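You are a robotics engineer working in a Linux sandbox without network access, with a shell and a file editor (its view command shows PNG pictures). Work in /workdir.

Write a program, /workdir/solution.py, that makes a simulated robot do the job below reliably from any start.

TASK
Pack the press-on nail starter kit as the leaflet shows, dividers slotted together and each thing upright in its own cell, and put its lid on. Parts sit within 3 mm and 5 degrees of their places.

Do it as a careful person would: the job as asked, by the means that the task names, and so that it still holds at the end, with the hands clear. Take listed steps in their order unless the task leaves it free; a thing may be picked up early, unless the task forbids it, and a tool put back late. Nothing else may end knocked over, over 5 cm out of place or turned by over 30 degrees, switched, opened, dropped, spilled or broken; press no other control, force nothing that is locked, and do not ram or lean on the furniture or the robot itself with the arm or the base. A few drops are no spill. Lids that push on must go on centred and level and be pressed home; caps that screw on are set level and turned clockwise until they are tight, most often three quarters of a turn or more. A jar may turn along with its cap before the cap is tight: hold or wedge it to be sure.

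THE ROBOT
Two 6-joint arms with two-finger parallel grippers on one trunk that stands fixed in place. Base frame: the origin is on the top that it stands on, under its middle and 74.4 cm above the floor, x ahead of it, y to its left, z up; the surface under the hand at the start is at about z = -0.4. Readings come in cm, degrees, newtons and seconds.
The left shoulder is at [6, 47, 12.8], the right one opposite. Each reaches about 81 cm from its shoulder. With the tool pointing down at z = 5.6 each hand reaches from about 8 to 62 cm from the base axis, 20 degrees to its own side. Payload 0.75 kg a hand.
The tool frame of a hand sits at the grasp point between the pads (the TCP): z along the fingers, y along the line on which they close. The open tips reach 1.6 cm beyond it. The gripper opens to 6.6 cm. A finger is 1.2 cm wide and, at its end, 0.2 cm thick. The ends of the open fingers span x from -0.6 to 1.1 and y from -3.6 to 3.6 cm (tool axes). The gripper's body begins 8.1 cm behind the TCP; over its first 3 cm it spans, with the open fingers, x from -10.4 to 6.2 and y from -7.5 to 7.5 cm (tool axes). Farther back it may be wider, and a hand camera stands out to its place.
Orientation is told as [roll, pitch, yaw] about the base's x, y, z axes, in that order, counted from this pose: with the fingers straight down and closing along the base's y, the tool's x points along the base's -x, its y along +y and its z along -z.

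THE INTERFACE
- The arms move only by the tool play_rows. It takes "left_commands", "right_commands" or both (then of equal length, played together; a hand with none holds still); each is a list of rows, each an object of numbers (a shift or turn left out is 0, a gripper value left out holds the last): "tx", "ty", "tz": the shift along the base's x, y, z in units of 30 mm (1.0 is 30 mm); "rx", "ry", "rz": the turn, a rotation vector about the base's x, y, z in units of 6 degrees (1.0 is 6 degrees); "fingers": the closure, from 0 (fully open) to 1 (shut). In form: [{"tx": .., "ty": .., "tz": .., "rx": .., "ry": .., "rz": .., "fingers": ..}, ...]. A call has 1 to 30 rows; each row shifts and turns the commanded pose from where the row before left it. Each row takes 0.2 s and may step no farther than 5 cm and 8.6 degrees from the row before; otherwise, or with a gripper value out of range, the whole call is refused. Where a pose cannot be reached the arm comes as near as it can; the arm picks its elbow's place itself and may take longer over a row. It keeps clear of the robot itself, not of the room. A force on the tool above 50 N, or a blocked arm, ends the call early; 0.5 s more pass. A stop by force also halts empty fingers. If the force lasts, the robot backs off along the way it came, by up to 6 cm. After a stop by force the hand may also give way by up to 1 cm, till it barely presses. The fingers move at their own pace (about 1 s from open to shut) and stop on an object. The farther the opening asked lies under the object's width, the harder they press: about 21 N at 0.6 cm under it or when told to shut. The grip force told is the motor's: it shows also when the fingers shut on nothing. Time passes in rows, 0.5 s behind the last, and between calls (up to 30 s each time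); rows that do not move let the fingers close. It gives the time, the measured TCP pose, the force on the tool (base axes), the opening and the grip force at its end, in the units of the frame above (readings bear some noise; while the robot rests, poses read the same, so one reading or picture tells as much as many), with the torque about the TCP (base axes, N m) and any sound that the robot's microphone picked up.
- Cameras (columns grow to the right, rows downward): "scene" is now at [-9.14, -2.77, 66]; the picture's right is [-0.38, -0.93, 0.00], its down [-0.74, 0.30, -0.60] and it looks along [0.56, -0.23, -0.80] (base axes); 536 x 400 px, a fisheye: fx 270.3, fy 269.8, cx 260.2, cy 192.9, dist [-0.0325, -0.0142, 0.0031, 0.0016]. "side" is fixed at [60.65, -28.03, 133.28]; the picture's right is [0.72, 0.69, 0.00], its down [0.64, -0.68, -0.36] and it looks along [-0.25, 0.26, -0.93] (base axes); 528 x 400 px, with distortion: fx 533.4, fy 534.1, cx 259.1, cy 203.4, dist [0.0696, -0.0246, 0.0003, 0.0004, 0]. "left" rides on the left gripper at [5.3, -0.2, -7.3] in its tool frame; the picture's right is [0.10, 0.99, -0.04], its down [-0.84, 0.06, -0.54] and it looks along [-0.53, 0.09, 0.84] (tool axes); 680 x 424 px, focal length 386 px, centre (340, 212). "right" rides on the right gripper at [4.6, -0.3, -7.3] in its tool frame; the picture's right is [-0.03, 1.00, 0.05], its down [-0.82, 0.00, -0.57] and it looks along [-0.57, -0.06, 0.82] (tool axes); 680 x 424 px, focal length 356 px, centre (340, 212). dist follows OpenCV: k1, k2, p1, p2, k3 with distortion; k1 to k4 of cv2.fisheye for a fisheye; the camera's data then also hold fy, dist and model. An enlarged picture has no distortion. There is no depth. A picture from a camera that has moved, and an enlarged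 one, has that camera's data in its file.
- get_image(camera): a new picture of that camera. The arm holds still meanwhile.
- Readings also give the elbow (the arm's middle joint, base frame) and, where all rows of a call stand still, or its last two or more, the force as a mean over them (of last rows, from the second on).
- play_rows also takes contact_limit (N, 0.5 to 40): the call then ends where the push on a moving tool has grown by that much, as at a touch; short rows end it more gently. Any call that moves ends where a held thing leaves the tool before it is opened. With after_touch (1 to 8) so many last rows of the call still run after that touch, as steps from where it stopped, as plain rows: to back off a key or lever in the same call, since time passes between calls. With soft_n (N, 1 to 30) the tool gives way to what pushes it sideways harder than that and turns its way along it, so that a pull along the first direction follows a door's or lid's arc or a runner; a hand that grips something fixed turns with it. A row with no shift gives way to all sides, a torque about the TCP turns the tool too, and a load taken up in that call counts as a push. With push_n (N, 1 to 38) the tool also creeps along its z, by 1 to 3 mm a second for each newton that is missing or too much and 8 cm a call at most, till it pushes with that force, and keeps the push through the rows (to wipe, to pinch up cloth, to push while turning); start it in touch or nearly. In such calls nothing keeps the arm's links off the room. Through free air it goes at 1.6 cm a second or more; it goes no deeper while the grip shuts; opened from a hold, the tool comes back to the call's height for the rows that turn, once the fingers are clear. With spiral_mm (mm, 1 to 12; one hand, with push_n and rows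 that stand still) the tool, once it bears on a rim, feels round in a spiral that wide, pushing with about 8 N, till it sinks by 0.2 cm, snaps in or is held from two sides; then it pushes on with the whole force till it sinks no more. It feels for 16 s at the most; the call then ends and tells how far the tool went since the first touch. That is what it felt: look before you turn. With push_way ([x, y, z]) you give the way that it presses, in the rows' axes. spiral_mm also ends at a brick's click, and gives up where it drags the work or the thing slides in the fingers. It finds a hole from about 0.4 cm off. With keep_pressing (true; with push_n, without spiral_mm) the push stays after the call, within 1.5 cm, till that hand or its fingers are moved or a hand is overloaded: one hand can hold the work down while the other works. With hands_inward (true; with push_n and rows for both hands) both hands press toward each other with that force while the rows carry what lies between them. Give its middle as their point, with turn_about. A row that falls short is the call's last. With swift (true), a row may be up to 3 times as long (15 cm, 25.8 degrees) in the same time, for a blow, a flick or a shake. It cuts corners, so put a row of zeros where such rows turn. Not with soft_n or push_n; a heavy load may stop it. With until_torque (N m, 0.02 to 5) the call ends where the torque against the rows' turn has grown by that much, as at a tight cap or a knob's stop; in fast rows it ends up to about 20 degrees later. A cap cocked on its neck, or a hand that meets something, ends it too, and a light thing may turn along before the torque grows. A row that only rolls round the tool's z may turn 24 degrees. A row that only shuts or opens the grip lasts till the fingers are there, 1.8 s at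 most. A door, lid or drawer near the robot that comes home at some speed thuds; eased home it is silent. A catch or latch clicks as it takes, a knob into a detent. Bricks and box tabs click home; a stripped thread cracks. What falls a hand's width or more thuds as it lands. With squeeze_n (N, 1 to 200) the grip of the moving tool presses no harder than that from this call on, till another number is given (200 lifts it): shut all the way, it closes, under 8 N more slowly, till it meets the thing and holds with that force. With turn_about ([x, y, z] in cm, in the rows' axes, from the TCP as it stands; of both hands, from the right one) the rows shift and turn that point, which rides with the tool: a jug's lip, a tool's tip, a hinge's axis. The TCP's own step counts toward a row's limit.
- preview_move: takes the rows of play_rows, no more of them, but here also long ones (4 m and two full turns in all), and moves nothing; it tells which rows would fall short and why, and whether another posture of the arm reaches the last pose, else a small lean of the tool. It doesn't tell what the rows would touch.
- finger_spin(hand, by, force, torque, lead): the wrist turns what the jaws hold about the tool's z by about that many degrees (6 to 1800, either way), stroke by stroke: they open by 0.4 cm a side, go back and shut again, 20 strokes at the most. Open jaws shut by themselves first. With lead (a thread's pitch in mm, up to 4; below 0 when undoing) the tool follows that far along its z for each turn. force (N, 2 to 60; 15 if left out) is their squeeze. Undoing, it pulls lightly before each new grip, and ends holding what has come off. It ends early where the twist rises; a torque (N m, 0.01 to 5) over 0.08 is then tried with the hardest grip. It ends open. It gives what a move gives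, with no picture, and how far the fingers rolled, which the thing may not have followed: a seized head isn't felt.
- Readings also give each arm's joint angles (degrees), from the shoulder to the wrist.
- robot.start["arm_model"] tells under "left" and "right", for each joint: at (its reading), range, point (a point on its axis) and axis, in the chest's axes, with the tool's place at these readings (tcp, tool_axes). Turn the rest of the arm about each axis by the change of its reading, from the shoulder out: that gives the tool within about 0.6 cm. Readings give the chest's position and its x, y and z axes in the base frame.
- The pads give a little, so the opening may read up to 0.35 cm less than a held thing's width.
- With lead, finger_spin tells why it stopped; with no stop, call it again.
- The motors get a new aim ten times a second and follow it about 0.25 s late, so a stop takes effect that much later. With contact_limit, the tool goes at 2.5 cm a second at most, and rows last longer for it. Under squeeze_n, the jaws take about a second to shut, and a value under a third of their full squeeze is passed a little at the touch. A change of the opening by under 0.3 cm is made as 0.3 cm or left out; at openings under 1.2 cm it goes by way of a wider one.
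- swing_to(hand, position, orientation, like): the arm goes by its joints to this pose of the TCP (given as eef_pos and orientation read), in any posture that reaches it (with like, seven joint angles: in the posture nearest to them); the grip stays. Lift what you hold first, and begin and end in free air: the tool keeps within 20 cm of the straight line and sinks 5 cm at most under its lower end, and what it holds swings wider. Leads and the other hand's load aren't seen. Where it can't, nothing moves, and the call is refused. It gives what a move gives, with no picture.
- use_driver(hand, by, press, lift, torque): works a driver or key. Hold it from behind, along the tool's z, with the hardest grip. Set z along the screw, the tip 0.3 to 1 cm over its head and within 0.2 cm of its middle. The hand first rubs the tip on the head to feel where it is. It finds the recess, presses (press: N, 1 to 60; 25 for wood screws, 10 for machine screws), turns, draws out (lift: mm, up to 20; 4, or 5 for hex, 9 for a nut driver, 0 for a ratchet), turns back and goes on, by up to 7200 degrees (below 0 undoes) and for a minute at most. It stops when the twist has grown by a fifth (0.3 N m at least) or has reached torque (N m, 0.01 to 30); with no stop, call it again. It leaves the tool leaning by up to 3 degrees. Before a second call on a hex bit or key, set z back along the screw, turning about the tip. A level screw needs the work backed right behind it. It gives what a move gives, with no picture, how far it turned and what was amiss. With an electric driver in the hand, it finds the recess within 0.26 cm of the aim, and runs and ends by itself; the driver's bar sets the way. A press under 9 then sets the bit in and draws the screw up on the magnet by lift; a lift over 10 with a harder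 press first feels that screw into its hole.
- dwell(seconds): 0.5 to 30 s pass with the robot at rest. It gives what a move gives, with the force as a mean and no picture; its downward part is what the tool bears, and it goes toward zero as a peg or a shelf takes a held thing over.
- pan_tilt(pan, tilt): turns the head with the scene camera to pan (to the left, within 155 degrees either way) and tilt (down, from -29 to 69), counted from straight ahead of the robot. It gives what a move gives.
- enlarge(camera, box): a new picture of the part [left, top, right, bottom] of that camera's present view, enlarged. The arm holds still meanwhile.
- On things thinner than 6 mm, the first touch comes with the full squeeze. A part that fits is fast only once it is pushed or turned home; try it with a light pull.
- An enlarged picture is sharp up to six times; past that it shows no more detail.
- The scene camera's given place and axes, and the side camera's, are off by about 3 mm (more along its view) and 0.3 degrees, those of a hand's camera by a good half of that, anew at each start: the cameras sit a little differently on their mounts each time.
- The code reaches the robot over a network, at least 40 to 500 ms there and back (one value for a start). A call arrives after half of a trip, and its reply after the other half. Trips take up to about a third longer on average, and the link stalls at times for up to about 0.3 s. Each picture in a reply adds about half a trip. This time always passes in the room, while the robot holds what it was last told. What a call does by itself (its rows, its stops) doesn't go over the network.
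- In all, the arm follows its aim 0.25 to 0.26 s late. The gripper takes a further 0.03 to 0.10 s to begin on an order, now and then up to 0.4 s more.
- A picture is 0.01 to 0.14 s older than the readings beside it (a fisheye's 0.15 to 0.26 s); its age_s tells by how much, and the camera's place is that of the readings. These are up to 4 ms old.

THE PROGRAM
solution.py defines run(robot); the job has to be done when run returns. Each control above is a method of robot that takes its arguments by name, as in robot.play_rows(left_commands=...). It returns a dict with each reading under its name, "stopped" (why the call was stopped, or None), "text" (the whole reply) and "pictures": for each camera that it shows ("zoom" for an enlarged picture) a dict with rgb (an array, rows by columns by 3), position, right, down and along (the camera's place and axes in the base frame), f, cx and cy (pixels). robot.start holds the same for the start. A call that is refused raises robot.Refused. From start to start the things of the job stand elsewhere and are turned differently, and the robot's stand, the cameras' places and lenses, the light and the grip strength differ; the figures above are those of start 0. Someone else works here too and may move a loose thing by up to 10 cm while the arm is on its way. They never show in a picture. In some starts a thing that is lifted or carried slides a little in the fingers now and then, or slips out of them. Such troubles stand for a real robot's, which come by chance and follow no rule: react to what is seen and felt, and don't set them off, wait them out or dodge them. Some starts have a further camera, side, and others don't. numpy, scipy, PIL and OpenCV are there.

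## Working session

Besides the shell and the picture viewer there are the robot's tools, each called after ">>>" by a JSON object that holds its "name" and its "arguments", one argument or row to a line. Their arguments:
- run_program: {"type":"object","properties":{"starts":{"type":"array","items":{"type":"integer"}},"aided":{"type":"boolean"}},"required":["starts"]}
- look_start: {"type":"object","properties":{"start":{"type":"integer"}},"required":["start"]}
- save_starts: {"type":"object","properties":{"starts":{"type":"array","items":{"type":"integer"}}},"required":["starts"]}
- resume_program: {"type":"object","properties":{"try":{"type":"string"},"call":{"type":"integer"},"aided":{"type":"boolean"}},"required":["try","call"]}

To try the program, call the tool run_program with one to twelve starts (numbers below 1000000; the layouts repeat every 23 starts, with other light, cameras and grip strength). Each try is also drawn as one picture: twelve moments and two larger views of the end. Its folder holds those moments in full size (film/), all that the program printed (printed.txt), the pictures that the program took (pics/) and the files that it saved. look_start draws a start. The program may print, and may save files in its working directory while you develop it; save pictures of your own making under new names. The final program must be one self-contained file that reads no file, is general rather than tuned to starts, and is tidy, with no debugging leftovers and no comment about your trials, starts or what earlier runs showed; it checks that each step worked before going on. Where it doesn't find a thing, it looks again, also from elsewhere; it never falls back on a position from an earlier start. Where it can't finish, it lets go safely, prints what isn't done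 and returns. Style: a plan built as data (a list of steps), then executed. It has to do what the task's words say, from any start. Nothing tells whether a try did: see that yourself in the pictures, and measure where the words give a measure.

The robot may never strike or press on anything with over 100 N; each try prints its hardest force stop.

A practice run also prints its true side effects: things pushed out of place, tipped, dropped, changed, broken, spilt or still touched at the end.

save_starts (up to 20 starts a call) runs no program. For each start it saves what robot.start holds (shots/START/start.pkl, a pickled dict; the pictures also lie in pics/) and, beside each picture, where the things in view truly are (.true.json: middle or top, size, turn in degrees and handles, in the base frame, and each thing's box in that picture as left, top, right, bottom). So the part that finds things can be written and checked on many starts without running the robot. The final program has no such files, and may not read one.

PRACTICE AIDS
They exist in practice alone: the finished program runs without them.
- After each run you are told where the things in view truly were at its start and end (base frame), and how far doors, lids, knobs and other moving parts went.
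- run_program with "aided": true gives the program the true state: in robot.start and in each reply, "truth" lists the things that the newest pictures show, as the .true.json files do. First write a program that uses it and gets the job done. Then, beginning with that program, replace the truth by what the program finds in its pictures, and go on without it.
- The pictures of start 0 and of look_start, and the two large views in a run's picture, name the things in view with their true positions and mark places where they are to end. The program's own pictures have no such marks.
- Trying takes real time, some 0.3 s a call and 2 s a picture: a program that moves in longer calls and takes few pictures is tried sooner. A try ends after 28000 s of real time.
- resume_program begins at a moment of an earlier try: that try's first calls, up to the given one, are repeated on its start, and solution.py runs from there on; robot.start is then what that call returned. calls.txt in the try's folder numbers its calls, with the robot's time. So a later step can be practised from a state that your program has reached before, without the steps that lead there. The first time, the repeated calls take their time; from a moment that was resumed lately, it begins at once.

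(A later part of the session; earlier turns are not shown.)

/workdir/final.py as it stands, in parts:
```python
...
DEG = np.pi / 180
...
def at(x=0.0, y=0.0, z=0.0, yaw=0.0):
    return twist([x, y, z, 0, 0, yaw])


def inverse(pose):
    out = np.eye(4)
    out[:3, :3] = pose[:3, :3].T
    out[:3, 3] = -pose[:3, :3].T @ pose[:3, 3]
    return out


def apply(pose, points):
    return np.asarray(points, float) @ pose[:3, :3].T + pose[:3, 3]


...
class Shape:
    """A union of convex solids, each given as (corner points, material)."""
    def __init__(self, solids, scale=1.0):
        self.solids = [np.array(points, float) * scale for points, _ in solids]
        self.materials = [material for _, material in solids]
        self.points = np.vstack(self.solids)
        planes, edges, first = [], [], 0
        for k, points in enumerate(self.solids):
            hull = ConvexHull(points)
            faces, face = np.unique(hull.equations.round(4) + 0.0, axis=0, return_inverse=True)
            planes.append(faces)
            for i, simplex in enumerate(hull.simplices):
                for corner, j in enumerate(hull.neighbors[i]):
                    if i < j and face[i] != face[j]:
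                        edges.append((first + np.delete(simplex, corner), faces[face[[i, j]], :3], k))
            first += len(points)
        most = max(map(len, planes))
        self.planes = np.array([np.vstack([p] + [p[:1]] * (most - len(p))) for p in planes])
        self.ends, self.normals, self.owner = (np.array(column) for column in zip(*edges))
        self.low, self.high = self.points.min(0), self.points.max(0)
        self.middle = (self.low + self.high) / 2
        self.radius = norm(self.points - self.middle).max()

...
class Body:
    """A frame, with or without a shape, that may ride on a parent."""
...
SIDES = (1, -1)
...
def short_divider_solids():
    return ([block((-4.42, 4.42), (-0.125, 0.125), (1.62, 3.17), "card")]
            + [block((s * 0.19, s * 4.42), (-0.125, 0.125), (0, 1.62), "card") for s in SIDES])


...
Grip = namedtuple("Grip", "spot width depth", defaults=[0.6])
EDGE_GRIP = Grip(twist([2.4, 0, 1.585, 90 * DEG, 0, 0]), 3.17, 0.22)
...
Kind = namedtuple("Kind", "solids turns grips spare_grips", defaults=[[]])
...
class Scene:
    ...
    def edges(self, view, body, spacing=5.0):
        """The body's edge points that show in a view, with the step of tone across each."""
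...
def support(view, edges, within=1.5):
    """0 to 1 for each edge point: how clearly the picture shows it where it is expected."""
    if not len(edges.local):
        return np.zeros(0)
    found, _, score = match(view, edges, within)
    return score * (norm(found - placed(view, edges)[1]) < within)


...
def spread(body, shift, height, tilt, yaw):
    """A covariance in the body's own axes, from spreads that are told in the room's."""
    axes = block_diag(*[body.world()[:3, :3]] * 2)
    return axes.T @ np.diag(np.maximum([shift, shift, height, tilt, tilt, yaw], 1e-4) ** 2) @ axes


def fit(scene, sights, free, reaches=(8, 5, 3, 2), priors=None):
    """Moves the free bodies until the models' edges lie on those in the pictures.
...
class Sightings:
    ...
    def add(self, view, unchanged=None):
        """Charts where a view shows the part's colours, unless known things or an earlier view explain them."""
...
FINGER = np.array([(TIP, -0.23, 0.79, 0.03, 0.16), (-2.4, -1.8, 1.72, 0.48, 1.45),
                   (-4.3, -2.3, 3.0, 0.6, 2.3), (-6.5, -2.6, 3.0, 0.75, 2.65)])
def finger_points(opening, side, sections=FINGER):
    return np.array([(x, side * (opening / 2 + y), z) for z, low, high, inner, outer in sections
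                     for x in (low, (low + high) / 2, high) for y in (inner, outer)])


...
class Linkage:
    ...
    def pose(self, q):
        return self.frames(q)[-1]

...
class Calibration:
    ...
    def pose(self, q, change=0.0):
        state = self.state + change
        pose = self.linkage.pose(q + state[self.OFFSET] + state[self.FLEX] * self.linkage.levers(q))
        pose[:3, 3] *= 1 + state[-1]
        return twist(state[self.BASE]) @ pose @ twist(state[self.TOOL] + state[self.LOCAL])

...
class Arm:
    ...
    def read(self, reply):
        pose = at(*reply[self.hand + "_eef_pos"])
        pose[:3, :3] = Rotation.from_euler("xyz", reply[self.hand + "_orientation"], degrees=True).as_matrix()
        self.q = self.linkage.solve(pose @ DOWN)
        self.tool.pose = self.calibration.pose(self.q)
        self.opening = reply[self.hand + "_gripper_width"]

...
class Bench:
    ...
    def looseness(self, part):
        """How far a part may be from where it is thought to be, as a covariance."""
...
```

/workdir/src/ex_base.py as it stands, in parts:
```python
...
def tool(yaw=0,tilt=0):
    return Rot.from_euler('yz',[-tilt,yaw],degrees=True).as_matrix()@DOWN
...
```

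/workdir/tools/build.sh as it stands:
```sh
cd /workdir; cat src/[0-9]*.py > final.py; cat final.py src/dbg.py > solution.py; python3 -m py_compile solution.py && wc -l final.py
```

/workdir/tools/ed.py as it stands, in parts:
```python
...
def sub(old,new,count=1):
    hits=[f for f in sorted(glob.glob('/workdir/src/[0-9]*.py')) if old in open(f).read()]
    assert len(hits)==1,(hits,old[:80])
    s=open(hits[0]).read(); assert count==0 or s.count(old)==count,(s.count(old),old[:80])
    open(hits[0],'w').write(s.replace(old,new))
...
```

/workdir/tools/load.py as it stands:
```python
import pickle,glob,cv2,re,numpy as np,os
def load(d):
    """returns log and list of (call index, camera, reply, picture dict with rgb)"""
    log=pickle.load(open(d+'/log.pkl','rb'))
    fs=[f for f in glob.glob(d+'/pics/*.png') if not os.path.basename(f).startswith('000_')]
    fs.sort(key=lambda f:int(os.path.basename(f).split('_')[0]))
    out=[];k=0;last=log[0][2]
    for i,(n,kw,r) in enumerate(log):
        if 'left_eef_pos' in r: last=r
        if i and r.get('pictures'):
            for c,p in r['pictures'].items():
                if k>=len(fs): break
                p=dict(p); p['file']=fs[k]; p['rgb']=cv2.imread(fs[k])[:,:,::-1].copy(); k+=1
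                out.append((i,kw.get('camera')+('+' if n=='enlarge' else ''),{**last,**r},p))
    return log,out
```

```bash
cd /workdir && cat src/dbg.py; cat tools/dry.py; cat tools/ed.py; grep -n "debug" -r src tools | cut -c1-200
```

```text
# ---- development wrapper: logs every call
import pickle as _pk, time as _tm, os as _os, traceback as _tb
np.set_printoptions(precision=2,suppress=True,linewidth=250,floatmode='fixed',legacy='1.25')
class _Rec:
    def __init__(s, robot):
        s._r=robot; s.Refused=robot.Refused; s.start=robot.start; s.log=[('start',{},s._strip(robot.start))]; s.t0=_tm.time()
    def _strip(s,r):
        d={k:v for k,v in r.items() if k!='pictures'}
        d['pictures']={c:{a:b for a,b in p.items() if a!='rgb'} for c,p in r.get('pictures',{}).items()}
        return d
    def __getattr__(s,name):
        f=getattr(s._r,name)
        def g(**kw):
            try: r=f(**kw)
            except s.Refused as e:
                s.log.append((name,kw,{'refused':str(e)})); raise
            d=s._strip(r); d['wall']=_tm.time()-s.t0
            s.log.append((name,kw,d))
            if r.get('stopped'): _T('STOPPED',r['stopped'])
            for l in r.get('text','').split('\n'):
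                if 'sound' in l or 'heard' in l: _T('SOUND',l)
            return r
        return g
_G={'trace':[],'hook':None,'fit':None}
def _T(*a): _G['trace'].append(f"{len(_G['rec'].log)-1} "+' '.join('%.2f'%x if isinstance(x,(float,np.floating)) else str(x) for x in a))
def _d(P):
    d=untwist(P); return '[%.1f %.1f %.1f|%.1f %.1f %.1f]'%(*d[:3]*10,*d[3:]/DEG)
def _wrap(cls,name,f):
    o=getattr(cls,name); setattr(cls,name,lambda *a,**k:f(o,*a,**k))
_fit=fit
def fit(scene,sights,free,*a,**k):
    if len(free)>1: _G['fit']=sights
    return _fit(scene,sights,free,*a,**k)
_pres=presence
def presence(scene,view,body):
    r=_pres(scene,view,body); _G.setdefault('pres',{})[body.name]=r; return r
def _i(P):
    d=untwist(P); return '[%.0f %.0f %.0f|%.0f %.0f %.0f]'%tuple(np.rint(np.r_[d[:3]*10,d[3:]/DEG])+0.0)
def _rel(job,p):
    M=inverse(job.goal(_G['steps'][p.name]).world())@p.world()
    M=M@at(yaw=-yaw_of(M)) if not p.kind.turns else min(alike(p,M),key=lambda P:abs(yaw_of(P)))
    return M
def _look(o,job,arm,parts,*a,**k):
    t=arm.tool.pose; b=[p.pose for p in parts]; _G['fit']=None; _G['pres']={}; _G['job']=job
    try: return o(job,arm,parts,*a,**k)
    finally:
        S=_G['fit'] or []; V=list(dict.fromkeys(v for v,_ in S))
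        def sup(v,p):
            s=support(v,job.scene.edges(v,p),2); return '%d'%(100*s.mean()) if len(s)>8 else '-'
        def ch(P):
            d=untwist(P); return _i(P) if norm(d[:3])>.15 or norm(d[3:])>1.2*DEG else ''
        _T(' look',_i(inverse(t)@arm.tool.pose) if norm((t-arm.tool.pose)[:3,3])>.15 else '',
           *[f"{p.name[:3]}{ch(p.pose@inverse(q) if p is arm.held else inverse(q)@p.pose)} {'/'.join(sup(v,p) for v in V)}{' p%d'%(100*_G['pres'][p.name]) if p.name in _G['pres'] else ''}" for p,q in list(zip(parts,b))[-3:]],
           'rel'+_i(_rel(job,parts[-1]))+_true(job,parts[-1]) if len(parts)>=2 and parts[-1].name in _G['steps'] else '')
        if _G['hook']: _G['hook'](job,arm,parts,S,V)
_wrap(Bench,'look',_look); _G['steps']={}
def _co(o,job,step,*a):
    _G['steps'][step.part]=step; _G['job']=job; _T('STEP',step.part); return o(job,step,*a)
_wrap(Job,'carry_out',_co)
def _ts(o,job,*a,**k):
    b={n:p.world() for n,p in job.parts.items()}; _G['pres']={}; _G['job']=job
    try: return o(job,*a,**k)
    finally:
        _T('STOCK','missing',[p.name for p in job.missing()],'moved',[(n,p.middle().round(1).tolist(),round(p.world()[2,2],1)) for n,p in job.parts.items() if norm((p.world()-b[n])[:3,3])>.4],
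           *[f"{n[:3]}{_i(_rel(job,job.parts[n]))}p{100*_G['pres'].get(n,0):.0f}" for n in list(_G['steps'])[_G.get('k',0):]])
_wrap(Bench,'take_stock',_ts)
def _cp(o,job,*a,**k):
    _G['k']=len(_G['steps']); return o(job,*a,**k)
_wrap(Job,'complete',_cp)
def _pick(o,job,part,route):
    f=lambda P:'(%.0f %.0f yaw %.0f bend %.0f)'%(*P[:2,3],yaw_of(P@DOWN)/DEG,route.arm.calibration.solve(P)[2]/DEG)
    _T('pick',route.arm.hand,route.cost,'tilt %.0f'%(np.arccos(min(1,-route.grasp.pose[2,2]))/DEG),f(route.source@route.grasp.pose),f(route.destination@route.grasp.pose)); return o(job,part,route)
_wrap(Job,'pick',_pick)
def _al(o,arm,pose,points,play,offset=np.eye(4),*a,**k):
    n=len(_G['rec'].log); r=o(arm,pose,points,play,offset,*a,**k); n=len(_G['rec'].log)-n
    if n>5: _T('  align',n,_i(inverse(pose)@arm.tool.pose@offset))
    return r
_wrap(Arm,'align',_al)
def _sf(o,arm,*a,**k):
    t=arm.tool.pose; r=o(arm,*a,**k); _T('  grip',float(arm.opening)); return r
_wrap(Arm,'shut',_sf)
def _lg(o,job,*a,**k):
    _T('  letgo'); return o(job,*a,**k)
_wrap(Job,'let_go',_lg)
_fs=follow_slide
def follow_slide(scene,views,part,*a):
    b=part.pose; r=_fs(scene,views,part,*a)
    d=getattr(scene,'debug',(1,0,0))[:3]
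    if part.pose is not b or d[1]>3+1.1*d[0]: _T('  SLIDE','%.0f>%.0f/%d'%d,_i(inverse(b)@part.pose) if part.pose is not b else 'no')
    return r
_ti=Trouble.__init__
def _tr(s,*a): _T('TROUBLE',*a); _ti(s,*a)
Trouble.__init__=_tr
_run=run
def run(robot):
    rec=_G['rec']=_Rec(robot)
    try: _run(rec)
    except Exception as e: _T('CRASH','' if isinstance(e,Trouble) else ' < '.join(f'{f.name}:{f.lineno}' for f in _tb.extract_tb(e.__traceback__)[::-1][:8])+repr(e)); print('CRASH',repr(e)[:200])
    finally:
        open('trace.txt','w').write('\n'.join(_G['trace'])+'\n')
        _pk.dump(rec.log,open('log.pkl','wb')); print('wall',round(_tm.time()-rec.t0),'cpu',round(_tm.process_time()))
_TN={'starter kit box':'box','bow lid':'lid','mini glue bottle':'glue','mini oil bottle':'oil','mini buffer block':'buffer block','mini lotion bottle':'lotion','base coat bottle':'base coat','top coat bottle':'top coat','mini remover bottle':'remover','glitter vial':'glitter','nail case':'red case'}
def _true(job,p):
    L=[t for n,k,r in _G['rec'].log[-2:] for t in r.get('truth',[])]
    B=[t for t in L if t['name']=='starter kit box']; Q=[t for t in L if p.name.startswith(_TN.get(t['name'],t['name'])) or (t['name']=='nail case' and 'case' in p.name)]
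    if not B or not Q or p.name=='blue case': return ''
    b=B[-1]; q=min(Q,key=lambda t:norm(t['centre']-p.middle()))
    want=apply(inverse(job.parts['box'].world())@job.goal(_G['steps'][p.name]).world(),p.shape.middle)
    G=inverse(job.parts['box'].world())@job.goal(_G['steps'][p.name]).world()
    d=(apply(inverse(at(*b['centre'][:2],b['foot_top_z'][0],b['yaw']*DEG)),q['centre'])-want*b['size'][0]/19/p.scale)@G[:3,:3]
    return 'T[%.0f %.0f %.0f|%d]'%(*np.rint(d*10)+0.0,q.get('tilt',0))
def _pd(o,S,*a):
    r=o(S,*a); p=S.part
    L=[t for n,k,q in _G['rec'].log[-3:] for t in q.get('truth',[]) if p.name.startswith(_TN.get(t['name'],t['name'])) or (t['name']=='nail case' and 'case' in p.name)]
    t=min(L,key=lambda t:norm(t['centre']-p.middle())) if L else None
    _T('HUNT',p.name[:3],len(S.charts),'p%.0f'%(100*r),p.middle().round(1).tolist(),'tilt %.0f'%(p.tilt()/DEG),*(['true',t['centre'],t['tilt']] if t else [])); return r
_wrap(Sightings,'pin_down',_pd)
def _col(o,job,arm,parts,*a,**k):
    r=o(job,arm,parts,*a,**k)
    if not arm.held and _G['fit']:
        c=[]
        for v in dict.fromkeys(v for v,_ in _G['fit']):
            px,tn,_=shown_pixels(job.scene,v,parts[-1]); c.append(int(100*likeness(tone(lookup(v.rgb,px)),tn).mean()) if len(px)>5 else -1)
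        _G['trace'][-1]+=f' col{c}'
    return r
_wrap(Bench,'look',_col)
def _ho(o,job,part,route):
    _T('TROUBLE handover'); return o(job,part,route)
_wrap(Job,'hand_over',_ho)
# dry run: perfect arms, real survey pictures, no looks
import sys; sys.path.insert(0,'/workdir/tools')
from load import load
import os,time; os.chdir('/tmp')
exec(compile(open('/workdir/solution.py').read(),'/workdir/solution.py','exec'))
class Fake:
    class Refused(Exception): pass
    def __init__(s,d):
        log,P=load(d); s.start=dict(log[0][2]); s.start['pictures']={h:{**p,'rgb':cv2.imread(f'{d}/pics/000_{h}.png')[:,:,::-1].copy()} for h,p in s.start['pictures'].items()}
        s.Z=[p for i,c,r,p in P if c=='scene+'][:7]; s.k=0; s.S=P[0][3]; s.r=dict(s.start); s.M={}
        for h in('left','right'): s.M[h]=Arm(s,h)
        s.rows=0
    def pan_tilt(s,**k): return s.r
    dwell=pan_tilt
    def get_image(s,camera): return {'pictures':{camera:s.S if camera=='scene' else s.start['pictures'][camera]}}
    def enlarge(s,**k): s.k+=1; return {'pictures':{'zoom':s.Z[(s.k-1)%7]}}
    def play_rows(s,**k):
        h='left' if 'left_commands' in k else 'right'; a=s.M[h]; m=a.motors; r=s.r=dict(s.r); s.rows+=len(k[h+'_commands'])+3
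        for row in k[h+'_commands']:
            d=np.array([row.get(x,0) for x in('tx','ty','tz','rx','ry','rz')]); assert norm(d[:3])<5/3 and norm(d[3:])<8.6/6
            m.command[:3,3]+=3*d[:3]; m.command[:3,:3]=twist(d*6*DEG)[:3,:3]@m.command[:3,:3]
            c=a.linkage.solve(m.command); c-=m.state[6:12]*a.linkage.levers(c); a.q=np.clip(a.q,c-m.state[12:],c+m.state[12:])
            if 'fingers' in row: r[h+'_gripper_width']=max(6.6*(1-row['fingers']),_G.get('w',0))
        P=a.linkage.pose(a.q); r[h+'_eef_pos']=P[:3,3]; r[h+'_orientation']=Rotation.from_matrix((P@DOWN)[:3,:3]).as_euler('xyz',degrees=True); return r
Job.look=lambda *a,**k:True
Job.take_stock=lambda *a,**k:True

def _p(o,job,part,route): _G['w']=route.grasp.width; return o(job,part,route)
_wrap(Job,'pick',_p)
for d in sys.argv[1:]:
    _G['trace']=[]; f=Fake('/workdir/'+d); run(f); print(d,'sim s',f.rows*.2)
    print(''.join(('\n' if 'STEP' in l else ' ')+l.split(' ',2)[2] for l in _G['trace'] if 'pick' in l or 'STEP' in l or 'CRASH' in l or 'TROUBLE' in l))
import glob
def sub(old,new,count=1):
    hits=[f for f in sorted(glob.glob('/workdir/src/[0-9]*.py')) if old in open(f).read()]
    assert len(hits)==1,(hits,old[:80])
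    s=open(hits[0]).read(); assert count==0 or s.count(old)==count,(s.count(old),old[:80])
    open(hits[0],'w').write(s.replace(old,new))
def redef(head,new):
    """replaces the def/class starting with head (with its indentation) by new"""
    hits=[f for f in sorted(glob.glob('/workdir/src/[0-9]*.py')) if '\n'+head in open(f).read()]
    assert len(hits)==1,(hits,head)
    L=open(hits[0]).read().split('\n'); I=[k for k,l in enumerate(L) if l.startswith(head)]; assert len(I)==1,head; i=I[0]; ind=len(head)-len(head.lstrip()); j=i+1
    while j<len(L) and (not L[j].strip() or len(L[j])-len(L[j].lstrip())>ind): j+=1
    e=j
    while not L[j-1].strip(): j-=1
    if new.strip(): L[i:j]=new.strip('\n').split('\n')
    else: L[i:e]=[]
    open(hits[0],'w').write('\n'.join(L).rstrip('\n')+'\n')
src/dbg.py:90:    d=getattr(scene,'debug',(1,0,0))[:3]
src/50_job.py:72:    scene.debug = (scores[change < 0.2].max(), scores[k, j], count, change[k, j])
src/37_hunt.py:94:        self.debug = np.mean(np.hstack([0, *marks]))
tools/h1.py:21:    out.append(f"{f.split('start')[1][:7]} {part.name[:3]} p{v[1]:.0f} n{100*S.debug:.0f} t{v[5]:.0f}/{v[9]:.0f} e{10*m.norm(e):.0f} l{m.norm(p0-v[6:9]):.0f}")
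tools/e2.py:15:    scene.debug = (in_place, scores[k, j], count)
tools/e2.py:24:s=s.replace("""    if part.pose is not b: _T('  SLIDE',_i(inverse(b)@part.pose))""","""    d=getattr(scene,'debug',(1,0,0))
tools/e2.py:26:s=s.replace("""o(s,*a); _T('  imprint',*map(float,getattr(s,'debug',())),_i(inverse(b)@s.part.pose) if np.abs(b-s.part.pose).max()>1e-3 else '')""","""o(s,*a)
tools/e2.py:27:    if np.abs(b-s.part.pose).max()>1e-3: _T('  imprint',*map(float,getattr(s,'debug',())),_i(inverse(b)@s.part.pose))""")
tools/e1.py:42:        self.debug = (scores[change == 0][0], scores.max())
tools/e1.py:73:    b=s.part.pose; o(s,*a); _T('  imprint',*map(float,getattr(s,'debug',())),_i(inverse(b)@s.part.pose) if np.abs(b-s.part.pose).max()>1e-3 else '')
tools/e3.py:115:    scene.debug = (scores[change < 0.2].max(), scores[k, j], count, change[k, j])
tools/e3.py:129:s=s.replace("d=getattr(scene,'debug',(1,0,0))","d=getattr(scene,'debug',(1,0,0))[:3]")
tools/h2.py:17:    print(len(views),time.time()-t); p=S.likeliest([]); print(p,time.time()-t); s=S.pin_down(p); print(s,S.debug,part.middle(),m.untwist(part.pose)[3:]/m.DEG,time.time()-t)
tools/t10.py:10:    print(('\n'+p.name[:3] if len(d['parts'])==1 else ''),'|%d %.0f,%.0f %.0f° s%s'%(d['i'],e[0]*10,e[2]*10,m.untwist(m.inverse(b)@p.pose)[4]/m.DEG,'/'.join('%d'%(100*x.mean()) if len(
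tools/h3.py:13:    print(S.debug)
tools/e10.py:26:        self.debug = np.mean(np.hstack([0, *marks]))
```

```bash
cd /workdir/tools && python3 - <<'E'
from ed import *
sub("    scene.debug = (scores[change < 0.2].max(), scores[k, j], count, change[k, j])\n","")
sub("        self.debug = np.mean(np.hstack([0, *marks]))\n","")
s=open('h1.py').read().replace("100*S.debug","100*getattr(S,'debug',0)"); open('h1.py','w').write(s)
E
cd .. && sh tools/build.sh && awk 'length>120 {print FILENAME":"FNR": "$0}' src/[0-9]*.py; python3 -m pyflakes final.py 2>&1 | head; time python3 tools/dry.py runs/016_start5
```

```text
2038 final.py
src/20_shapes.py:112: SHORT_DIVIDER = Kind(short_divider_solids(), 2, [Grip(at(x, 0, 2.3), 0.24) for x in (-2.2, -1.6, 1.6, 2.2)], [EDGE_GRIP])
src/20_shapes.py:148:             self.top = Shape([(np.maximum(points, (-9, -9, 2.6)), colour) for points, colour in self.kind.solids], scale)
src/30_vision.py:200:     return np.mean(np.hstack([0.4] * 5 + [support(view, scene.edges(view, body), 2) for view in views for body in bodies]))
src/40_arm.py:230:             if np.all(np.abs(apply(inverse(pose) @ self.tool.pose @ offset, points) - points) < np.multiply(play, patience)):
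src/40_arm.py:272:         fingers = Body(np.eye(4), Shape([(finger_points(self.opening, s, FINGER[:2]), "finger") for s in SIDES]), self.tool)
src/45_plan.py:169:         stops = [first] + [at(x=turning_x - pose[0, 3]) @ pose for pose in (first, last) if pose[0, 3] > turning_x] + [last]
src/50_job.py:167:         fit(self.scene, [(view, part) for part in self.scene.bodies[1:]], {view: spread(view, 0.1, 0.1, 0.3 * DEG, 0.3 * DEG)})
src/50_job.py:299:         free = {arm.tool: covariance} | {part: self.looseness(part) for part in parts if part is last or not part.parent}
python3.13: No module named pyflakes
wall 23 cpu 33
runs/016_start5 sim s 497.20000000000005

long divider left 1.04 tilt 12 (14 21 yaw 92 bend 131) (29 1 yaw 84 bend 72)
short divider 1 left 0.24 tilt 0 (23 26 yaw 95 bend 122) (27 -2 yaw -6 bend 52)
short divider 2 left 3.90 tilt 12 (24 14 yaw 95 bend 91) (27 -7 yaw -6 bend 41)
short divider 3 left 0.03 tilt 0 (21 15 yaw -44 bend 106) (31 2 yaw -6 bend 59)
glue left 0.47 tilt 0 (37 14 yaw 0 bend 77) (32 4 yaw -6 bend 62)
oil left 0.37 tilt 12 (29 26 yaw 0 bend 118) (31 -1 yaw -6 bend 58)
buffer block left 1.70 tilt 24 (36 21 yaw -14 bend 111) (31 -5 yaw -6 bend 50)
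lotion left 1.89 tilt 24 (44 22 yaw 1 bend 96) (30 -9 yaw -51 bend 51)
base coat left 0.60 tilt 12 (30 13 yaw -0 bend 83) (27 4 yaw -51 bend 56)
top coat left 0.00 tilt 0 (29 32 yaw 0 bend 120) (27 -0 yaw -6 bend 58)
remover left 0.71 tilt 12 (36 26 yaw -0 bend 109) (26 -5 yaw -21 bend 54)
glitter left 2.75 tilt 24 (28 18 yaw -0 bend 87) (26 -8 yaw 69 bend 54)
upper tier right 0.00 tilt 0 (39 -27 yaw 6 bend 98) (29 -3 yaw -6 bend 60)
red case right 2.46 tilt 0 (16 -9 yaw -78 bend 96) (29 2 yaw 84 bend 41)
blue case right 1.96 tilt 0 (15 2 yaw 94 bend 67) (28 -7 yaw -96 bend 75)
lid right 0.31 tilt 0 (25 -28 yaw -75 bend 122) (29 -2 yaw 84 bend 57)
real	0m27.790s
user	0m32.385s
sys	0m0.453s
```

```bash
cd /workdir/tools && python3 - <<'E'
from ed import *
sub("SHORT_DIVIDER = Kind(short_divider_solids(), 2, [Grip(at(x, 0, 2.3), 0.24) for x in (-2.2, -1.6, 1.6, 2.2)], [EDGE_GRIP])",
"SHORT_DIVIDER = Kind(short_divider_solids(), 2,\n                     [Grip(at(x, 0, 2.3), 0.24) for x in (-2.2, -1.6, 1.6, 2.2)], [EDGE_GRIP])")
sub("            self.top = Shape([(np.maximum(points, (-9, -9, 2.6)), colour) for points, colour in self.kind.solids], scale)",
"            upper = [(np.maximum(points, (-9, -9, 2.6)), colour) for points, colour in self.kind.solids]\n            self.top = Shape(upper, scale)")
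sub("    return np.mean(np.hstack([0.4] * 5 + [support(view, scene.edges(view, body), 2) for view in views for body in bodies]))",
"    supports = [support(view, scene.edges(view, body), 2) for view in views for body in bodies]\n    return np.mean(np.hstack([0.4] * 5 + supports))")
sub("            if np.all(np.abs(apply(inverse(pose) @ self.tool.pose @ offset, points) - points) < np.multiply(play, patience)):\n",
"            miss = apply(inverse(pose) @ self.tool.pose @ offset, points) - points\n            if np.all(np.abs(miss) < np.multiply(play, patience)):\n")
sub("""        fingers = Body(np.eye(4), Shape([(finger_points(self.opening, s, FINGER[:2]), "finger") for s in SIDES]), self.tool)""",
"""        shape = Shape([(finger_points(self.opening, side, FINGER[:2]), "finger") for side in SIDES])
        fingers = Body(np.eye(4), shape, self.tool)""")
sub("""        stops = [first] + [at(x=turning_x - pose[0, 3]) @ pose for pose in (first, last) if pose[0, 3] > turning_x] + [last]
""","""        detour = [at(x=turning_x - pose[0, 3]) @ pose for pose in (first, last) if pose[0, 3] > turning_x]
        stops = [first, *detour, last]
""")
sub("""        fit(self.scene, [(view, part) for part in self.scene.bodies[1:]], {view: spread(view, 0.1, 0.1, 0.3 * DEG, 0.3 * DEG)})
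""","""        free = {view: spread(view, 0.1, 0.1, 0.3 * DEG, 0.3 * DEG)}
        fit(self.scene, [(view, part) for part in self.scene.bodies[1:]], free)
""")
sub("""        free = {arm.tool: covariance} | {part: self.looseness(part) for part in parts if part is last or not part.parent}
""","""        loose = [part for part in parts if part is last or not part.parent]
        free = {arm.tool: covariance} | {part: self.looseness(part) for part in loose}
""")
E
cd .. && sh tools/build.sh && python3 - <<'E'
import ast,re
s=open('final.py').read(); t=ast.parse(s)
names=set()
for n in ast.walk(t):
    if isinstance(n,(ast.FunctionDef,ast.ClassDef)): names.add(n.name)
    if isinstance(n,ast.Name) and isinstance(n.ctx,ast.Store): names.add(n.id)
    if isinstance(n,ast.Attribute) and isinstance(n.ctx,ast.Store): names.add(n.attr)
    if isinstance(n,ast.alias): names.add(n.asname or n.name)
    if isinstance(n,ast.arg): names.add(n.arg)
print([n for n in names if len(re.findall(r'\b'+re.escape(n)+r'\b',s))<2])
E
python3 tools/dry.py runs/016_start5 | head -4
```

```text
2046 final.py
['owner']
wall 24 cpu 33
runs/016_start5 sim s 497.20000000000005

long divider left 1.04 tilt 12 (14 21 yaw 92 bend 131) (29 1 yaw 84 bend 72)
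```

```bash
cd /workdir && grep -n "owner" final.py tools/*.py | cut -c1-160 | head; awk 'length>120' final.py | wc -l
```

```text
final.py:90:        self.ends, self.normals, self.owner = (np.array(column) for column in zip(*edges))
0
```

```bash
cd /workdir/tools && python3 - <<'E'
from ed import *
sub("self.ends, self.normals, self.owner = ","self.ends, self.normals = ")
sub("faces[face[[i, j]], :3], k))","faces[face[[i, j]], :3]))")
sub("        for k, points in enumerate(self.solids):\n            hull","        for points in self.solids:\n            hull")
E
cd .. && sh tools/build.sh && python3 tools/dry.py runs/016_start5 | head -4
```

```text
2046 final.py
wall 25 cpu 34
runs/016_start5 sim s 497.20000000000005

long divider left 1.04 tilt 12 (14 21 yaw 92 bend 131) (29 1 yaw 84 bend 72)
```

>>> {"name": "run_program", "arguments": {
  "starts": [92,93,94,95,96,97,98,99],
  "aided": false
}}

```text
start 92: the program ran to its end; ended at 928 s after 601 calls; force stops 0; side effects: none; picture: runs/021_start92/film.png
truly, at the start (base frame, cm): starter kit box middle [34.3, 2.1, 2.7], turned -92.0 degrees; long divider middle [28.4, 27.1, 1.7], turned 65.0 degrees; short divider middle [31.6, 21.0, 1.7], turned -74.0 degrees; upper tier middle [20.2, -21.1, 1.6], turned 85.0 degrees; short divider middle [38.6, 30.9, 1.7], turned -104.0 degrees; short divider middle [35.9, 20.0, 1.7], turned 76.0 degrees; bow lid middle [32.5, -25.5, 2.0], turned 76.0 degrees; mini glue bottle middle [47.2, 14.2, 2.7], turned -104.0 degrees; mini oil bottle middle [45.1, 24.8, 2.7], turned -123.0 degrees; mini buffer block middle [39.6, 23.1, 2.7], turned -14.0 degrees; mini lotion bottle middle [51.5, 31.8, 2.7], turned -104.0 degrees; base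 coat bottle middle [39.4, 16.9, 2.7], turned -102.0 degrees; top coat bottle middle [60.9, 21.2, 2.2], turned -153.0 degrees; mini remover bottle middle [50.1, 25.9, 2.7], turned -104.0 degrees; glitter vial middle [48.7, 19.6, 2.7], turned -119.0 degrees; nail case middle [21.6, 11.1, 1.1], turned 74.0 degrees
truly, at the end (base frame, cm): starter kit box middle [35.2, 1.8, 2.7], turned -92.0 degrees; long divider middle [35.2, 1.8, 1.5], turned 88.0 degrees; short divider middle [35.4, 6.1, 1.5], turned 178.0 degrees; upper tier middle [35.2, 1.9, 6.8], turned 88.0 degrees; short divider middle [35.2, 1.8, 1.5], turned 178.0 degrees; short divider middle [35.0, -2.5, 1.5], turned -2.0 degrees; bow lid middle [35.2, 1.9, 8.4], turned 88.0 degrees; mini glue bottle middle [37.7, 8.3, 2.5], turned -150.0 degrees; mini oil bottle middle [37.4, 3.9, 2.5], turned -125.0 degrees; mini buffer block middle [37.2, -0.4, 2.5], turned -2.0 degrees; mini lotion bottle middle [37.1, -4.7, 2.5], turned -149.0 degrees; base coat bottle middle [33.3, 8.4, 2.5], turned -149.0 degrees; top coat bottle middle [33.1, 4.1, 2.5], turned 114.0 degrees; mini remover bottle middle [33.1, -0.3, 2.5], turned -101.0 degrees; glitter vial middle [32.7, -4.4, 2.5], turned -121.0 degrees; nail case middle [35.5, 6.1, 7.0], turned -93.0 degrees
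wall 1594 cpu 86

start 93: the program ran to its end; ended at 885 s after 643 calls; force stops 0; side effects: none; picture: runs/021_start93/film.png
truly, at the start (base frame, cm): starter kit box middle [31.8, -2.4, 3.0], turned -100.0 degrees; long divider middle [24.6, 22.5, 2.0], turned 84.0 degrees; short divider middle [27.9, 20.9, 2.0], turned -79.0 degrees; upper tier middle [31.3, -29.6, 1.9], turned 75.0 degrees; short divider middle [35.6, 28.4, 2.0], turned -105.0 degrees; short divider middle [31.5, 17.0, 2.0], turned 73.0 degrees; bow lid middle [18.8, -25.2, 2.3], turned 87.0 degrees; mini glue bottle middle [44.2, 11.0, 3.1], turned -105.0 degrees; mini oil bottle middle [61.5, 14.8, 2.5], turned -120.0 degrees; mini buffer block middle [46.8, 17.7, 3.1], turned 68.0 degrees; mini lotion bottle middle [48.9, 29.0, 3.1], turned -105.0 degrees; base coat bottle middle [37.6, 14.6, 3.1], turned -117.0 degrees; top coat bottle middle [42.5, 30.7, 3.1], turned -105.0 degrees; mini remover bottle middle [47.3, 23.0, 3.1], turned -105.0 degrees; glitter vial middle [37.8, 19.9, 3.1], turned 155.0 degrees; nail case middle [20.0, 6.3, 1.4], turned 74.0 degrees
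truly, at the end (base frame, cm): starter kit box middle [31.8, -2.4, 3.0], turned -101.0 degrees; long divider middle [31.9, -2.4, 1.8], turned 79.0 degrees; short divider middle [32.7, 2.0, 1.8], turned 169.0 degrees; upper tier middle [31.8, -2.4, 7.2], turned 79.0 degrees; short divider middle [31.0, -6.8, 1.8], turned 169.0 degrees; short divider middle [31.9, -2.4, 1.8], turned -11.0 degrees; bow lid middle [31.8, -2.4, 8.9], turned -101.0 degrees; mini glue bottle middle [35.4, 3.9, 2.9], turned -71.0 degrees; mini oil bottle middle [34.6, -0.6, 2.9], turned -87.0 degrees; mini buffer block middle [33.7, -5.0, 2.9], turned 79.0 degrees; mini lotion bottle middle [33.0, -9.4, 2.9], turned -163.0 degrees; base coat bottle middle [31.1, 4.7, 2.9], turned -128.0 degrees; top coat bottle middle [30.3, 0.3, 2.9], turned -101.0 degrees; mini remover bottle middle [29.3, -4.1, 2.9], turned -130.0 degrees; glitter vial middle [28.4, -8.5, 2.9], turned -142.0 degrees; nail case middle [32.7, 1.9, 7.4], turned -101.0 degrees
wall 1563 cpu 97

start 94: the program ran to its end; ended at 938 s after 679 calls; force stops 0; side effects: none; picture: runs/021_start94/film.png
truly, at the start (base frame, cm): starter kit box middle [34.3, -2.4, 2.7], turned -77.0 degrees; long divider middle [16.8, 17.9, 1.7], turned 102.0 degrees; short divider middle [22.1, 14.6, 1.7], turned 102.0 degrees; upper tier middle [30.1, -32.3, 1.7], turned 106.0 degrees; short divider middle [24.1, 26.7, 1.7], turned -78.0 degrees; short divider middle [26.5, 15.5, 1.7], turned 102.0 degrees; bow lid middle [43.1, -26.6, 2.0], turned -86.0 degrees; mini glue bottle middle [39.3, 15.3, 2.8], turned -78.0 degrees; mini oil bottle middle [31.6, 25.3, 2.8], turned -73.0 degrees; mini buffer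 block middle [33.9, 13.5, 2.8], turned -84.0 degrees; mini lotion bottle middle [35.5, 33.2, 2.8], turned -78.0 degrees; base coat bottle middle [37.0, 19.7, 2.8], turned 137.0 degrees; top coat bottle middle [29.1, 31.8, 2.8], turned -78.0 degrees; mini remover bottle middle [30.2, 20.1, 2.8], turned -7.0 degrees; glitter vial middle [48.7, 28.0, 2.2], turned 113.0 degrees; nail case middle [19.6, -1.7, 1.1], turned 101.0 degrees
truly, at the end (base frame, cm): starter kit box middle [34.7, -2.6, 2.7], turned -78.0 degrees; long divider middle [34.7, -2.6, 1.5], turned 102.0 degrees; short divider middle [34.8, -2.6, 1.5], turned -168.0 degrees; upper tier middle [34.8, -2.6, 6.9], turned 102.0 degrees; short divider middle [33.9, 1.6, 1.5], turned -168.0 degrees; short divider middle [35.7, -6.9, 1.5], turned -168.0 degrees; bow lid middle [34.8, -2.6, 8.5], turned -78.0 degrees; mini glue bottle middle [35.6, 4.3, 2.6], turned -66.0 degrees; mini oil bottle middle [36.4, 0.1, 2.6], turned -91.0 degrees; mini buffer block middle [37.4, -4.3, 2.6], turned -78.0 degrees; mini lotion bottle middle [38.3, -8.6, 2.6], turned -157.0 degrees; base coat bottle middle [31.3, 3.3, 2.6], turned 149.0 degrees; top coat bottle middle [32.1, -0.9, 2.6], turned -20.0 degrees; mini remover bottle middle [33.1, -5.3, 2.6], turned 64.0 degrees; nail case middle [34.0, 1.5, 7.1], turned -77.0 degrees; nail case middle [35.7, -6.8, 7.1], turned -77.0 degrees
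wall 1668 cpu 95

start 95: the program ran to its end; ended at 965 s after 701 calls; force stops 0; side effects: none; picture: runs/021_start95/film.png
truly, at the start (base frame, cm): starter kit box middle [30.6, -0.8, 2.7], turned -94.0 degrees; long divider middle [22.1, 22.9, 1.7], turned 88.0 degrees; short divider middle [25.2, 17.3, 1.7], turned -121.0 degrees; upper tier middle [36.6, -29.0, 1.7], turned 93.0 degrees; short divider middle [30.3, 28.1, 1.7], turned -94.0 degrees; short divider middle [30.3, 18.8, 1.7], turned 72.0 degrees; bow lid middle [23.9, -30.8, 2.0], turned 87.0 degrees; mini glue bottle middle [41.6, 13.3, 2.8], turned -94.0 degrees; mini oil bottle middle [37.9, 19.6, 2.8], turned 179.0 degrees; mini buffer block middle [34.2, 24.1, 2.8], turned 98.0 degrees; mini lotion bottle middle [42.7, 31.2, 2.8], turned -94.0 degrees; base coat bottle middle [51.1, 23.2, 2.2], turned 44.0 degrees; top coat bottle middle [36.4, 31.6, 2.8], turned -94.0 degrees; mini remover bottle middle [42.3, 25.2, 2.8], turned -94.0 degrees; glitter vial middle [36.5, 13.5, 2.8], turned -51.0 degrees; nail case middle [18.1, 3.0, 1.1], turned -87.0 degrees
truly, at the end (base frame, cm): starter kit box middle [31.3, -1.1, 2.7], turned -95.0 degrees; long divider middle [31.4, -1.1, 1.5], turned 84.0 degrees; upper tier middle [31.3, -1.2, 6.8], turned 84.0 degrees; short divider middle [31.8, 3.1, 1.5], turned 175.0 degrees; short divider middle [30.9, -5.4, 1.5], turned -5.0 degrees; bow lid middle [31.4, -1.2, 8.4], turned -96.0 degrees; mini glue bottle middle [34.2, 5.1, 2.6], turned -98.0 degrees; mini oil bottle middle [33.5, 0.9, 2.6], turned 174.0 degrees; mini buffer block middle [33.2, -3.4, 2.6], turned 85.0 degrees; mini lotion bottle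 middle [32.8, -7.8, 2.6], turned -159.0 degrees; base coat bottle middle [29.9, 5.4, 2.6], turned -95.0 degrees; top coat bottle middle [29.5, 1.2, 2.6], turned -100.0 degrees; mini remover bottle middle [29.1, -2.9, 2.6], turned -100.0 degrees; glitter vial middle [28.5, -7.3, 2.6], turned 4.0 degrees; nail case middle [31.9, 2.9, 7.0], turned -96.0 degrees; nail case middle [31.0, -5.3, 7.0], turned -96.0 degrees
wall 1707 cpu 104

start 96: the program ran to its end; ended at 969 s after 752 calls; force stops 0; side effects: none; picture: runs/021_start96/film.png
truly, at the start (base frame, cm): starter kit box middle [38.6, -7.6, 2.2], turned -89.0 degrees; long divider middle [25.4, 18.0, 1.2], turned 96.0 degrees; short divider middle [31.1, 12.6, 1.2], turned 104.0 degrees; upper tier middle [49.2, -32.9, 1.2], turned 106.0 degrees; short divider middle [33.0, 24.2, 1.2], turned -84.0 degrees; short divider middle [34.1, 12.9, 1.2], turned 96.0 degrees; bow lid middle [36.3, -38.7, 1.5], turned 92.0 degrees; mini glue bottle middle [46.7, 11.3, 2.3], turned -84.0 degrees; mini oil bottle middle [38.3, 9.7, 2.3], turned -176.0 degrees; mini buffer block middle [38.2, 19.2, 2.3], turned 51.0 degrees; mini lotion bottle middle [44.9, 29.3, 2.3], turned -84.0 degrees; base coat bottle middle [58.0, 20.2, 1.7], turned -176.0 degrees; top coat bottle middle [38.5, 28.6, 2.3], turned -84.0 degrees; mini remover bottle middle [45.5, 23.3, 2.3], turned -84.0 degrees; glitter vial middle [47.1, 17.2, 2.3], turned 93.0 degrees; nail case middle [24.5, -13.4, 0.6], turned 74.0 degrees
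truly, at the end (base frame, cm): starter kit box middle [37.8, -7.4, 2.2], turned -89.0 degrees; long divider middle [37.8, -7.4, 1.0], turned 91.0 degrees; short divider middle [37.8, -7.4, 1.0], turned -179.0 degrees; upper tier middle [37.8, -7.3, 6.3], turned 91.0 degrees; short divider middle [37.7, -3.0, 1.0], turned -179.0 degrees; short divider middle [37.9, -11.7, 1.0], turned -179.0 degrees; bow lid middle [37.8, -7.3, 7.9], turned 91.0 degrees; mini glue bottle middle [39.8, -0.8, 2.1], turned -69.0 degrees; mini oil bottle middle [39.8, -5.1, 2.1], turned 141.0 degrees; mini buffer block middle [40.0, -9.5, 2.1], turned 91.0 degrees; mini lotion bottle middle [40.1, -13.9, 2.1], turned -83.0 degrees; base coat bottle middle [35.4, -1.0, 2.1], turned -100.0 degrees; top coat bottle middle [35.5, -5.3, 2.1], turned -9.0 degrees; mini remover bottle middle [35.5, -9.6, 2.1], turned -38.0 degrees; glitter vial middle [35.6, -14.0, 2.1], turned 139.0 degrees; nail case middle [37.8, -2.9, 6.5], turned -90.0 degrees
wall 1800 cpu 107

start 97: the program ran to its end; ended at 1008 s after 664 calls; force stops 0; side effects: none; picture: runs/021_start97/film.png
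truly, at the start (base frame, cm): starter kit box middle [28.4, -2.6, 2.5], turned -96.0 degrees; long divider middle [13.5, 17.8, 1.4], turned 92.0 degrees; short divider middle [18.8, 16.4, 1.4], turned 136.0 degrees; upper tier middle [38.2, -27.1, 1.3], turned 96.0 degrees; short divider middle [22.4, 27.4, 1.4], turned -85.0 degrees; short divider middle [23.5, 15.6, 1.4], turned 95.0 degrees; bow lid middle [25.1, -28.3, 1.7], turned -75.0 degrees; mini glue bottle middle [36.7, 13.7, 2.5], turned -85.0 degrees; mini oil bottle middle [28.9, 25.7, 2.5], turned -85.0 degrees; mini buffer block middle [36.1, 21.5, 2.5], turned 166.0 degrees; mini lotion bottle middle [44.1, 22.3, 1.9], turned -118.0 degrees; base coat bottle middle [28.9, 13.2, 2.5], turned -31.0 degrees; top coat bottle middle [28.3, 32.0, 2.5], turned -85.0 degrees; mini remover bottle middle [35.6, 26.3, 2.5], turned -85.0 degrees; glitter vial middle [27.5, 17.6, 2.5], turned -161.0 degrees; nail case middle [15.5, -9.0, 0.7], turned 102.0 degrees
truly, at the end (base frame, cm): starter kit box middle [29.5, -2.7, 2.5], turned -96.0 degrees; long divider middle [29.5, -2.8, 1.2], turned 84.0 degrees; short divider middle [29.5, -2.8, 1.2], turned 174.0 degrees; upper tier middle [29.6, -2.7, 6.8], turned 84.0 degrees; short divider middle [30.0, 1.7, 1.2], turned 174.0 degrees; short divider middle [29.1, -7.3, 1.2], turned -6.0 degrees; bow lid middle [29.6, -2.7, 8.4], turned 84.0 degrees; mini glue bottle middle [32.6, 3.8, 2.3], turned -90.0 degrees; mini oil bottle middle [31.9, -0.8, 2.3], turned -89.0 degrees; mini buffer block middle [31.5, -5.3, 2.3], turned 84.0 degrees; mini lotion bottle middle [31.0, -9.8, 2.3], turned -168.0 degrees; base coat bottle middle [27.9, 4.2, 2.3],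 turned -83.0 degrees; top coat bottle middle [27.5, -0.3, 2.3], turned -76.0 degrees; mini remover bottle middle [26.9, -4.8, 2.3], turned -105.0 degrees; glitter vial middle [26.5, -9.3, 2.3], turned -91.0 degrees; nail case middle [30.1, 1.9, 7.0], turned -95.0 degrees
wall 1776 cpu 89

start 98: the program ran to its end; ended at 1026 s after 915 calls; force stops 0; side effects: none; picture: runs/021_start98/film.png
truly, at the start (base frame, cm): starter kit box middle [32.6, -4.4, 2.2], turned -92.0 degrees; long divider middle [18.3, 21.2, 1.2], turned 90.0 degrees; short divider middle [22.8, 16.9, 1.2], turned 90.0 degrees; upper tier middle [35.3, -28.2, 1.2], turned 89.0 degrees; short divider middle [27.3, 28.3, 1.2], turned -90.0 degrees; short divider middle [27.2, 16.9, 1.2], turned 90.0 degrees; bow lid middle [22.8, -28.4, 1.6], turned 97.0 degrees; mini glue bottle middle [39.7, 13.9, 2.3], turned -90.0 degrees; mini oil bottle middle [34.0, 25.4, 2.3], turned -101.0 degrees; mini buffer block middle [32.1, 14.8, 2.3], turned 84.0 degrees; mini lotion bottle middle [39.8, 32.2, 2.3], turned -90.0 degrees; base coat bottle middle [33.5, 19.0, 2.3], turned 32.0 degrees; top coat bottle middle [33.3, 32.2, 2.3], turned -90.0 degrees; mini remover bottle middle [47.8, 24.6, 1.7], turned -155.0 degrees; glitter vial middle [40.0, 19.0, 2.3], turned 179.0 degrees; nail case middle [16.6, 3.4, 0.6], turned 85.0 degrees
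truly, at the end (base frame, cm): starter kit box middle [38.1, -1.7, 2.2], turned -76.0 degrees; long divider middle [38.1, -1.7, 1.0], turned 104.0 degrees; short divider middle [39.2, -5.9, 1.0], turned 14.0 degrees; upper tier middle [38.1, -1.7, 6.4], turned 104.0 degrees; short divider middle [37.1, 2.6, 1.0], turned -166.0 degrees; short divider middle [38.0, -1.7, 1.0], turned 14.0 degrees; bow lid middle [38.1, -1.7, 8.0], turned 104.0 degrees; mini glue bottle middle [38.6, 5.3, 2.1], turned -76.0 degrees; mini oil bottle middle [39.7, 0.9, 2.1], turned -118.0 degrees; mini buffer block middle [40.5, -3.3, 2.1], turned 14.0 degrees; mini lotion bottle middle [41.8, -7.5, 2.1], turned -163.0 degrees; base coat bottle middle [34.5, 4.3, 2.1], turned 44.0 degrees; top coat bottle middle [35.4, 0.0, 2.1], turned -32.0 degrees; glitter vial middle [37.5, -8.5, 2.1], turned 87.0 degrees; nail case middle [37.2, 2.4, 6.6], turned -77.0 degrees; nail case middle [39.3, -5.9, 6.6], turned -77.0 degrees
wall 2135 cpu 108

start 99: the program ran to its end; ended at 935 s after 620 calls; force stops 0; side effects: goods tray was pushed out of place; picture: runs/021_start99/film.png
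truly, at the start (base frame, cm): starter kit box middle [34.1, 4.7, 2.4], turned -93.0 degrees; long divider middle [22.9, 27.4, 1.4], turned 87.0 degrees; short divider middle [27.6, 22.7, 1.4], turned 95.0 degrees; upper tier middle [41.4, -20.9, 1.3], turned 84.0 degrees; short divider middle [31.0, 33.8, 1.4], turned -91.0 degrees; short divider middle [32.2, 22.4, 1.4], turned 84.0 degrees; bow lid middle [26.4, -21.4, 1.7], turned 88.0 degrees; mini glue bottle middle [40.8, 19.8, 2.5], turned -90.0 degrees; mini oil bottle middle [36.9, 31.5, 2.5], turned -91.0 degrees; mini buffer block middle [36.6, 19.4, 2.5], turned 89.0 degrees; mini lotion bottle middle [43.5, 37.4, 2.5], turned -91.0 degrees; base coat bottle middle [43.2, 30.6, 2.5], turned -67.0 degrees; top coat bottle middle [37.1, 37.5, 2.5], turned -91.0 degrees; mini remover bottle middle [38.2, 23.9, 2.5], turned -56.0 degrees; glitter vial middle [53.1, 27.6, 1.9], turned 72.0 degrees; nail case middle [21.4, 10.7, 0.8], turned 92.0 degrees
truly, at the end (base frame, cm): starter kit box middle [29.2, 22.7, 2.4], turned -95.0 degrees; long divider middle [29.2, 22.6, 1.2], turned 85.0 degrees; short divider middle [28.8, 18.3, 1.2], turned -5.0 degrees; upper tier middle [29.2, 22.7, 6.5], turned 85.0 degrees; short divider middle [29.2, 22.6, 1.2], turned 174.0 degrees; short divider middle [29.7, 26.9, 1.2], turned -5.0 degrees; bow lid middle [29.2, 22.7, 8.1], turned -95.0 degrees; mini glue bottle middle [32.1, 28.9, 2.3], turned -95.0 degrees; mini oil bottle middle [31.6, 24.5, 2.3], turned -97.0 degrees; mini buffer block middle [31.1, 20.2, 2.3], turned 84.0 degrees; mini lotion bottle middle [30.8, 15.9, 2.3], turned -156.0 degrees; base coat bottle middle [27.8, 29.3, 2.3], turned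 -117.0 degrees; top coat bottle middle [27.4, 25.0, 2.3], turned -97.0 degrees; mini remover bottle middle [26.9, 20.6, 2.3], turned -61.0 degrees; glitter vial middle [26.4, 16.4, 2.3], turned 50.0 degrees; nail case middle [29.7, 27.0, 6.7], turned -96.0 degrees
wall 1642 cpu 95
```

```bash
cd /workdir && python3 tools/ev.py runs/021_start9[2-9] | cut -c1-260
```

```text
== runs/021_start92
== runs/021_start93
  254 buf L24 R0
== runs/021_start94
  116 sho2 L0 R0
  284 buf L0 <292 fingers did not get buffer block> <313 H buf p76 t0> L0 R0
== runs/021_start95
  257 buf L24 R0
  488 upp R0 <502 hand camera does not show box> <516 hand camera does not show box> R0 <544 upper tier is not where it was> R0
== runs/021_start96
  83 sho1 L24c8 R0
  153 sho2 L24c9 R0
  328 buf L0 R0
  386 lot L0 R0
  541 gli L0 R12
== runs/021_start97
  266 buf L24 <288 hand camera does not show box>
== runs/021_start98
  120 sho2 R24 <197 short divider 2 does not go in> <270 short divider 2 does not go in> <326 short divider 2 does not go in> <367 short divider 2 does not go in> <415 short divider 2 does not go in>
== runs/021_start99
  546 lid R24 <562 box is not where it was> L0
```

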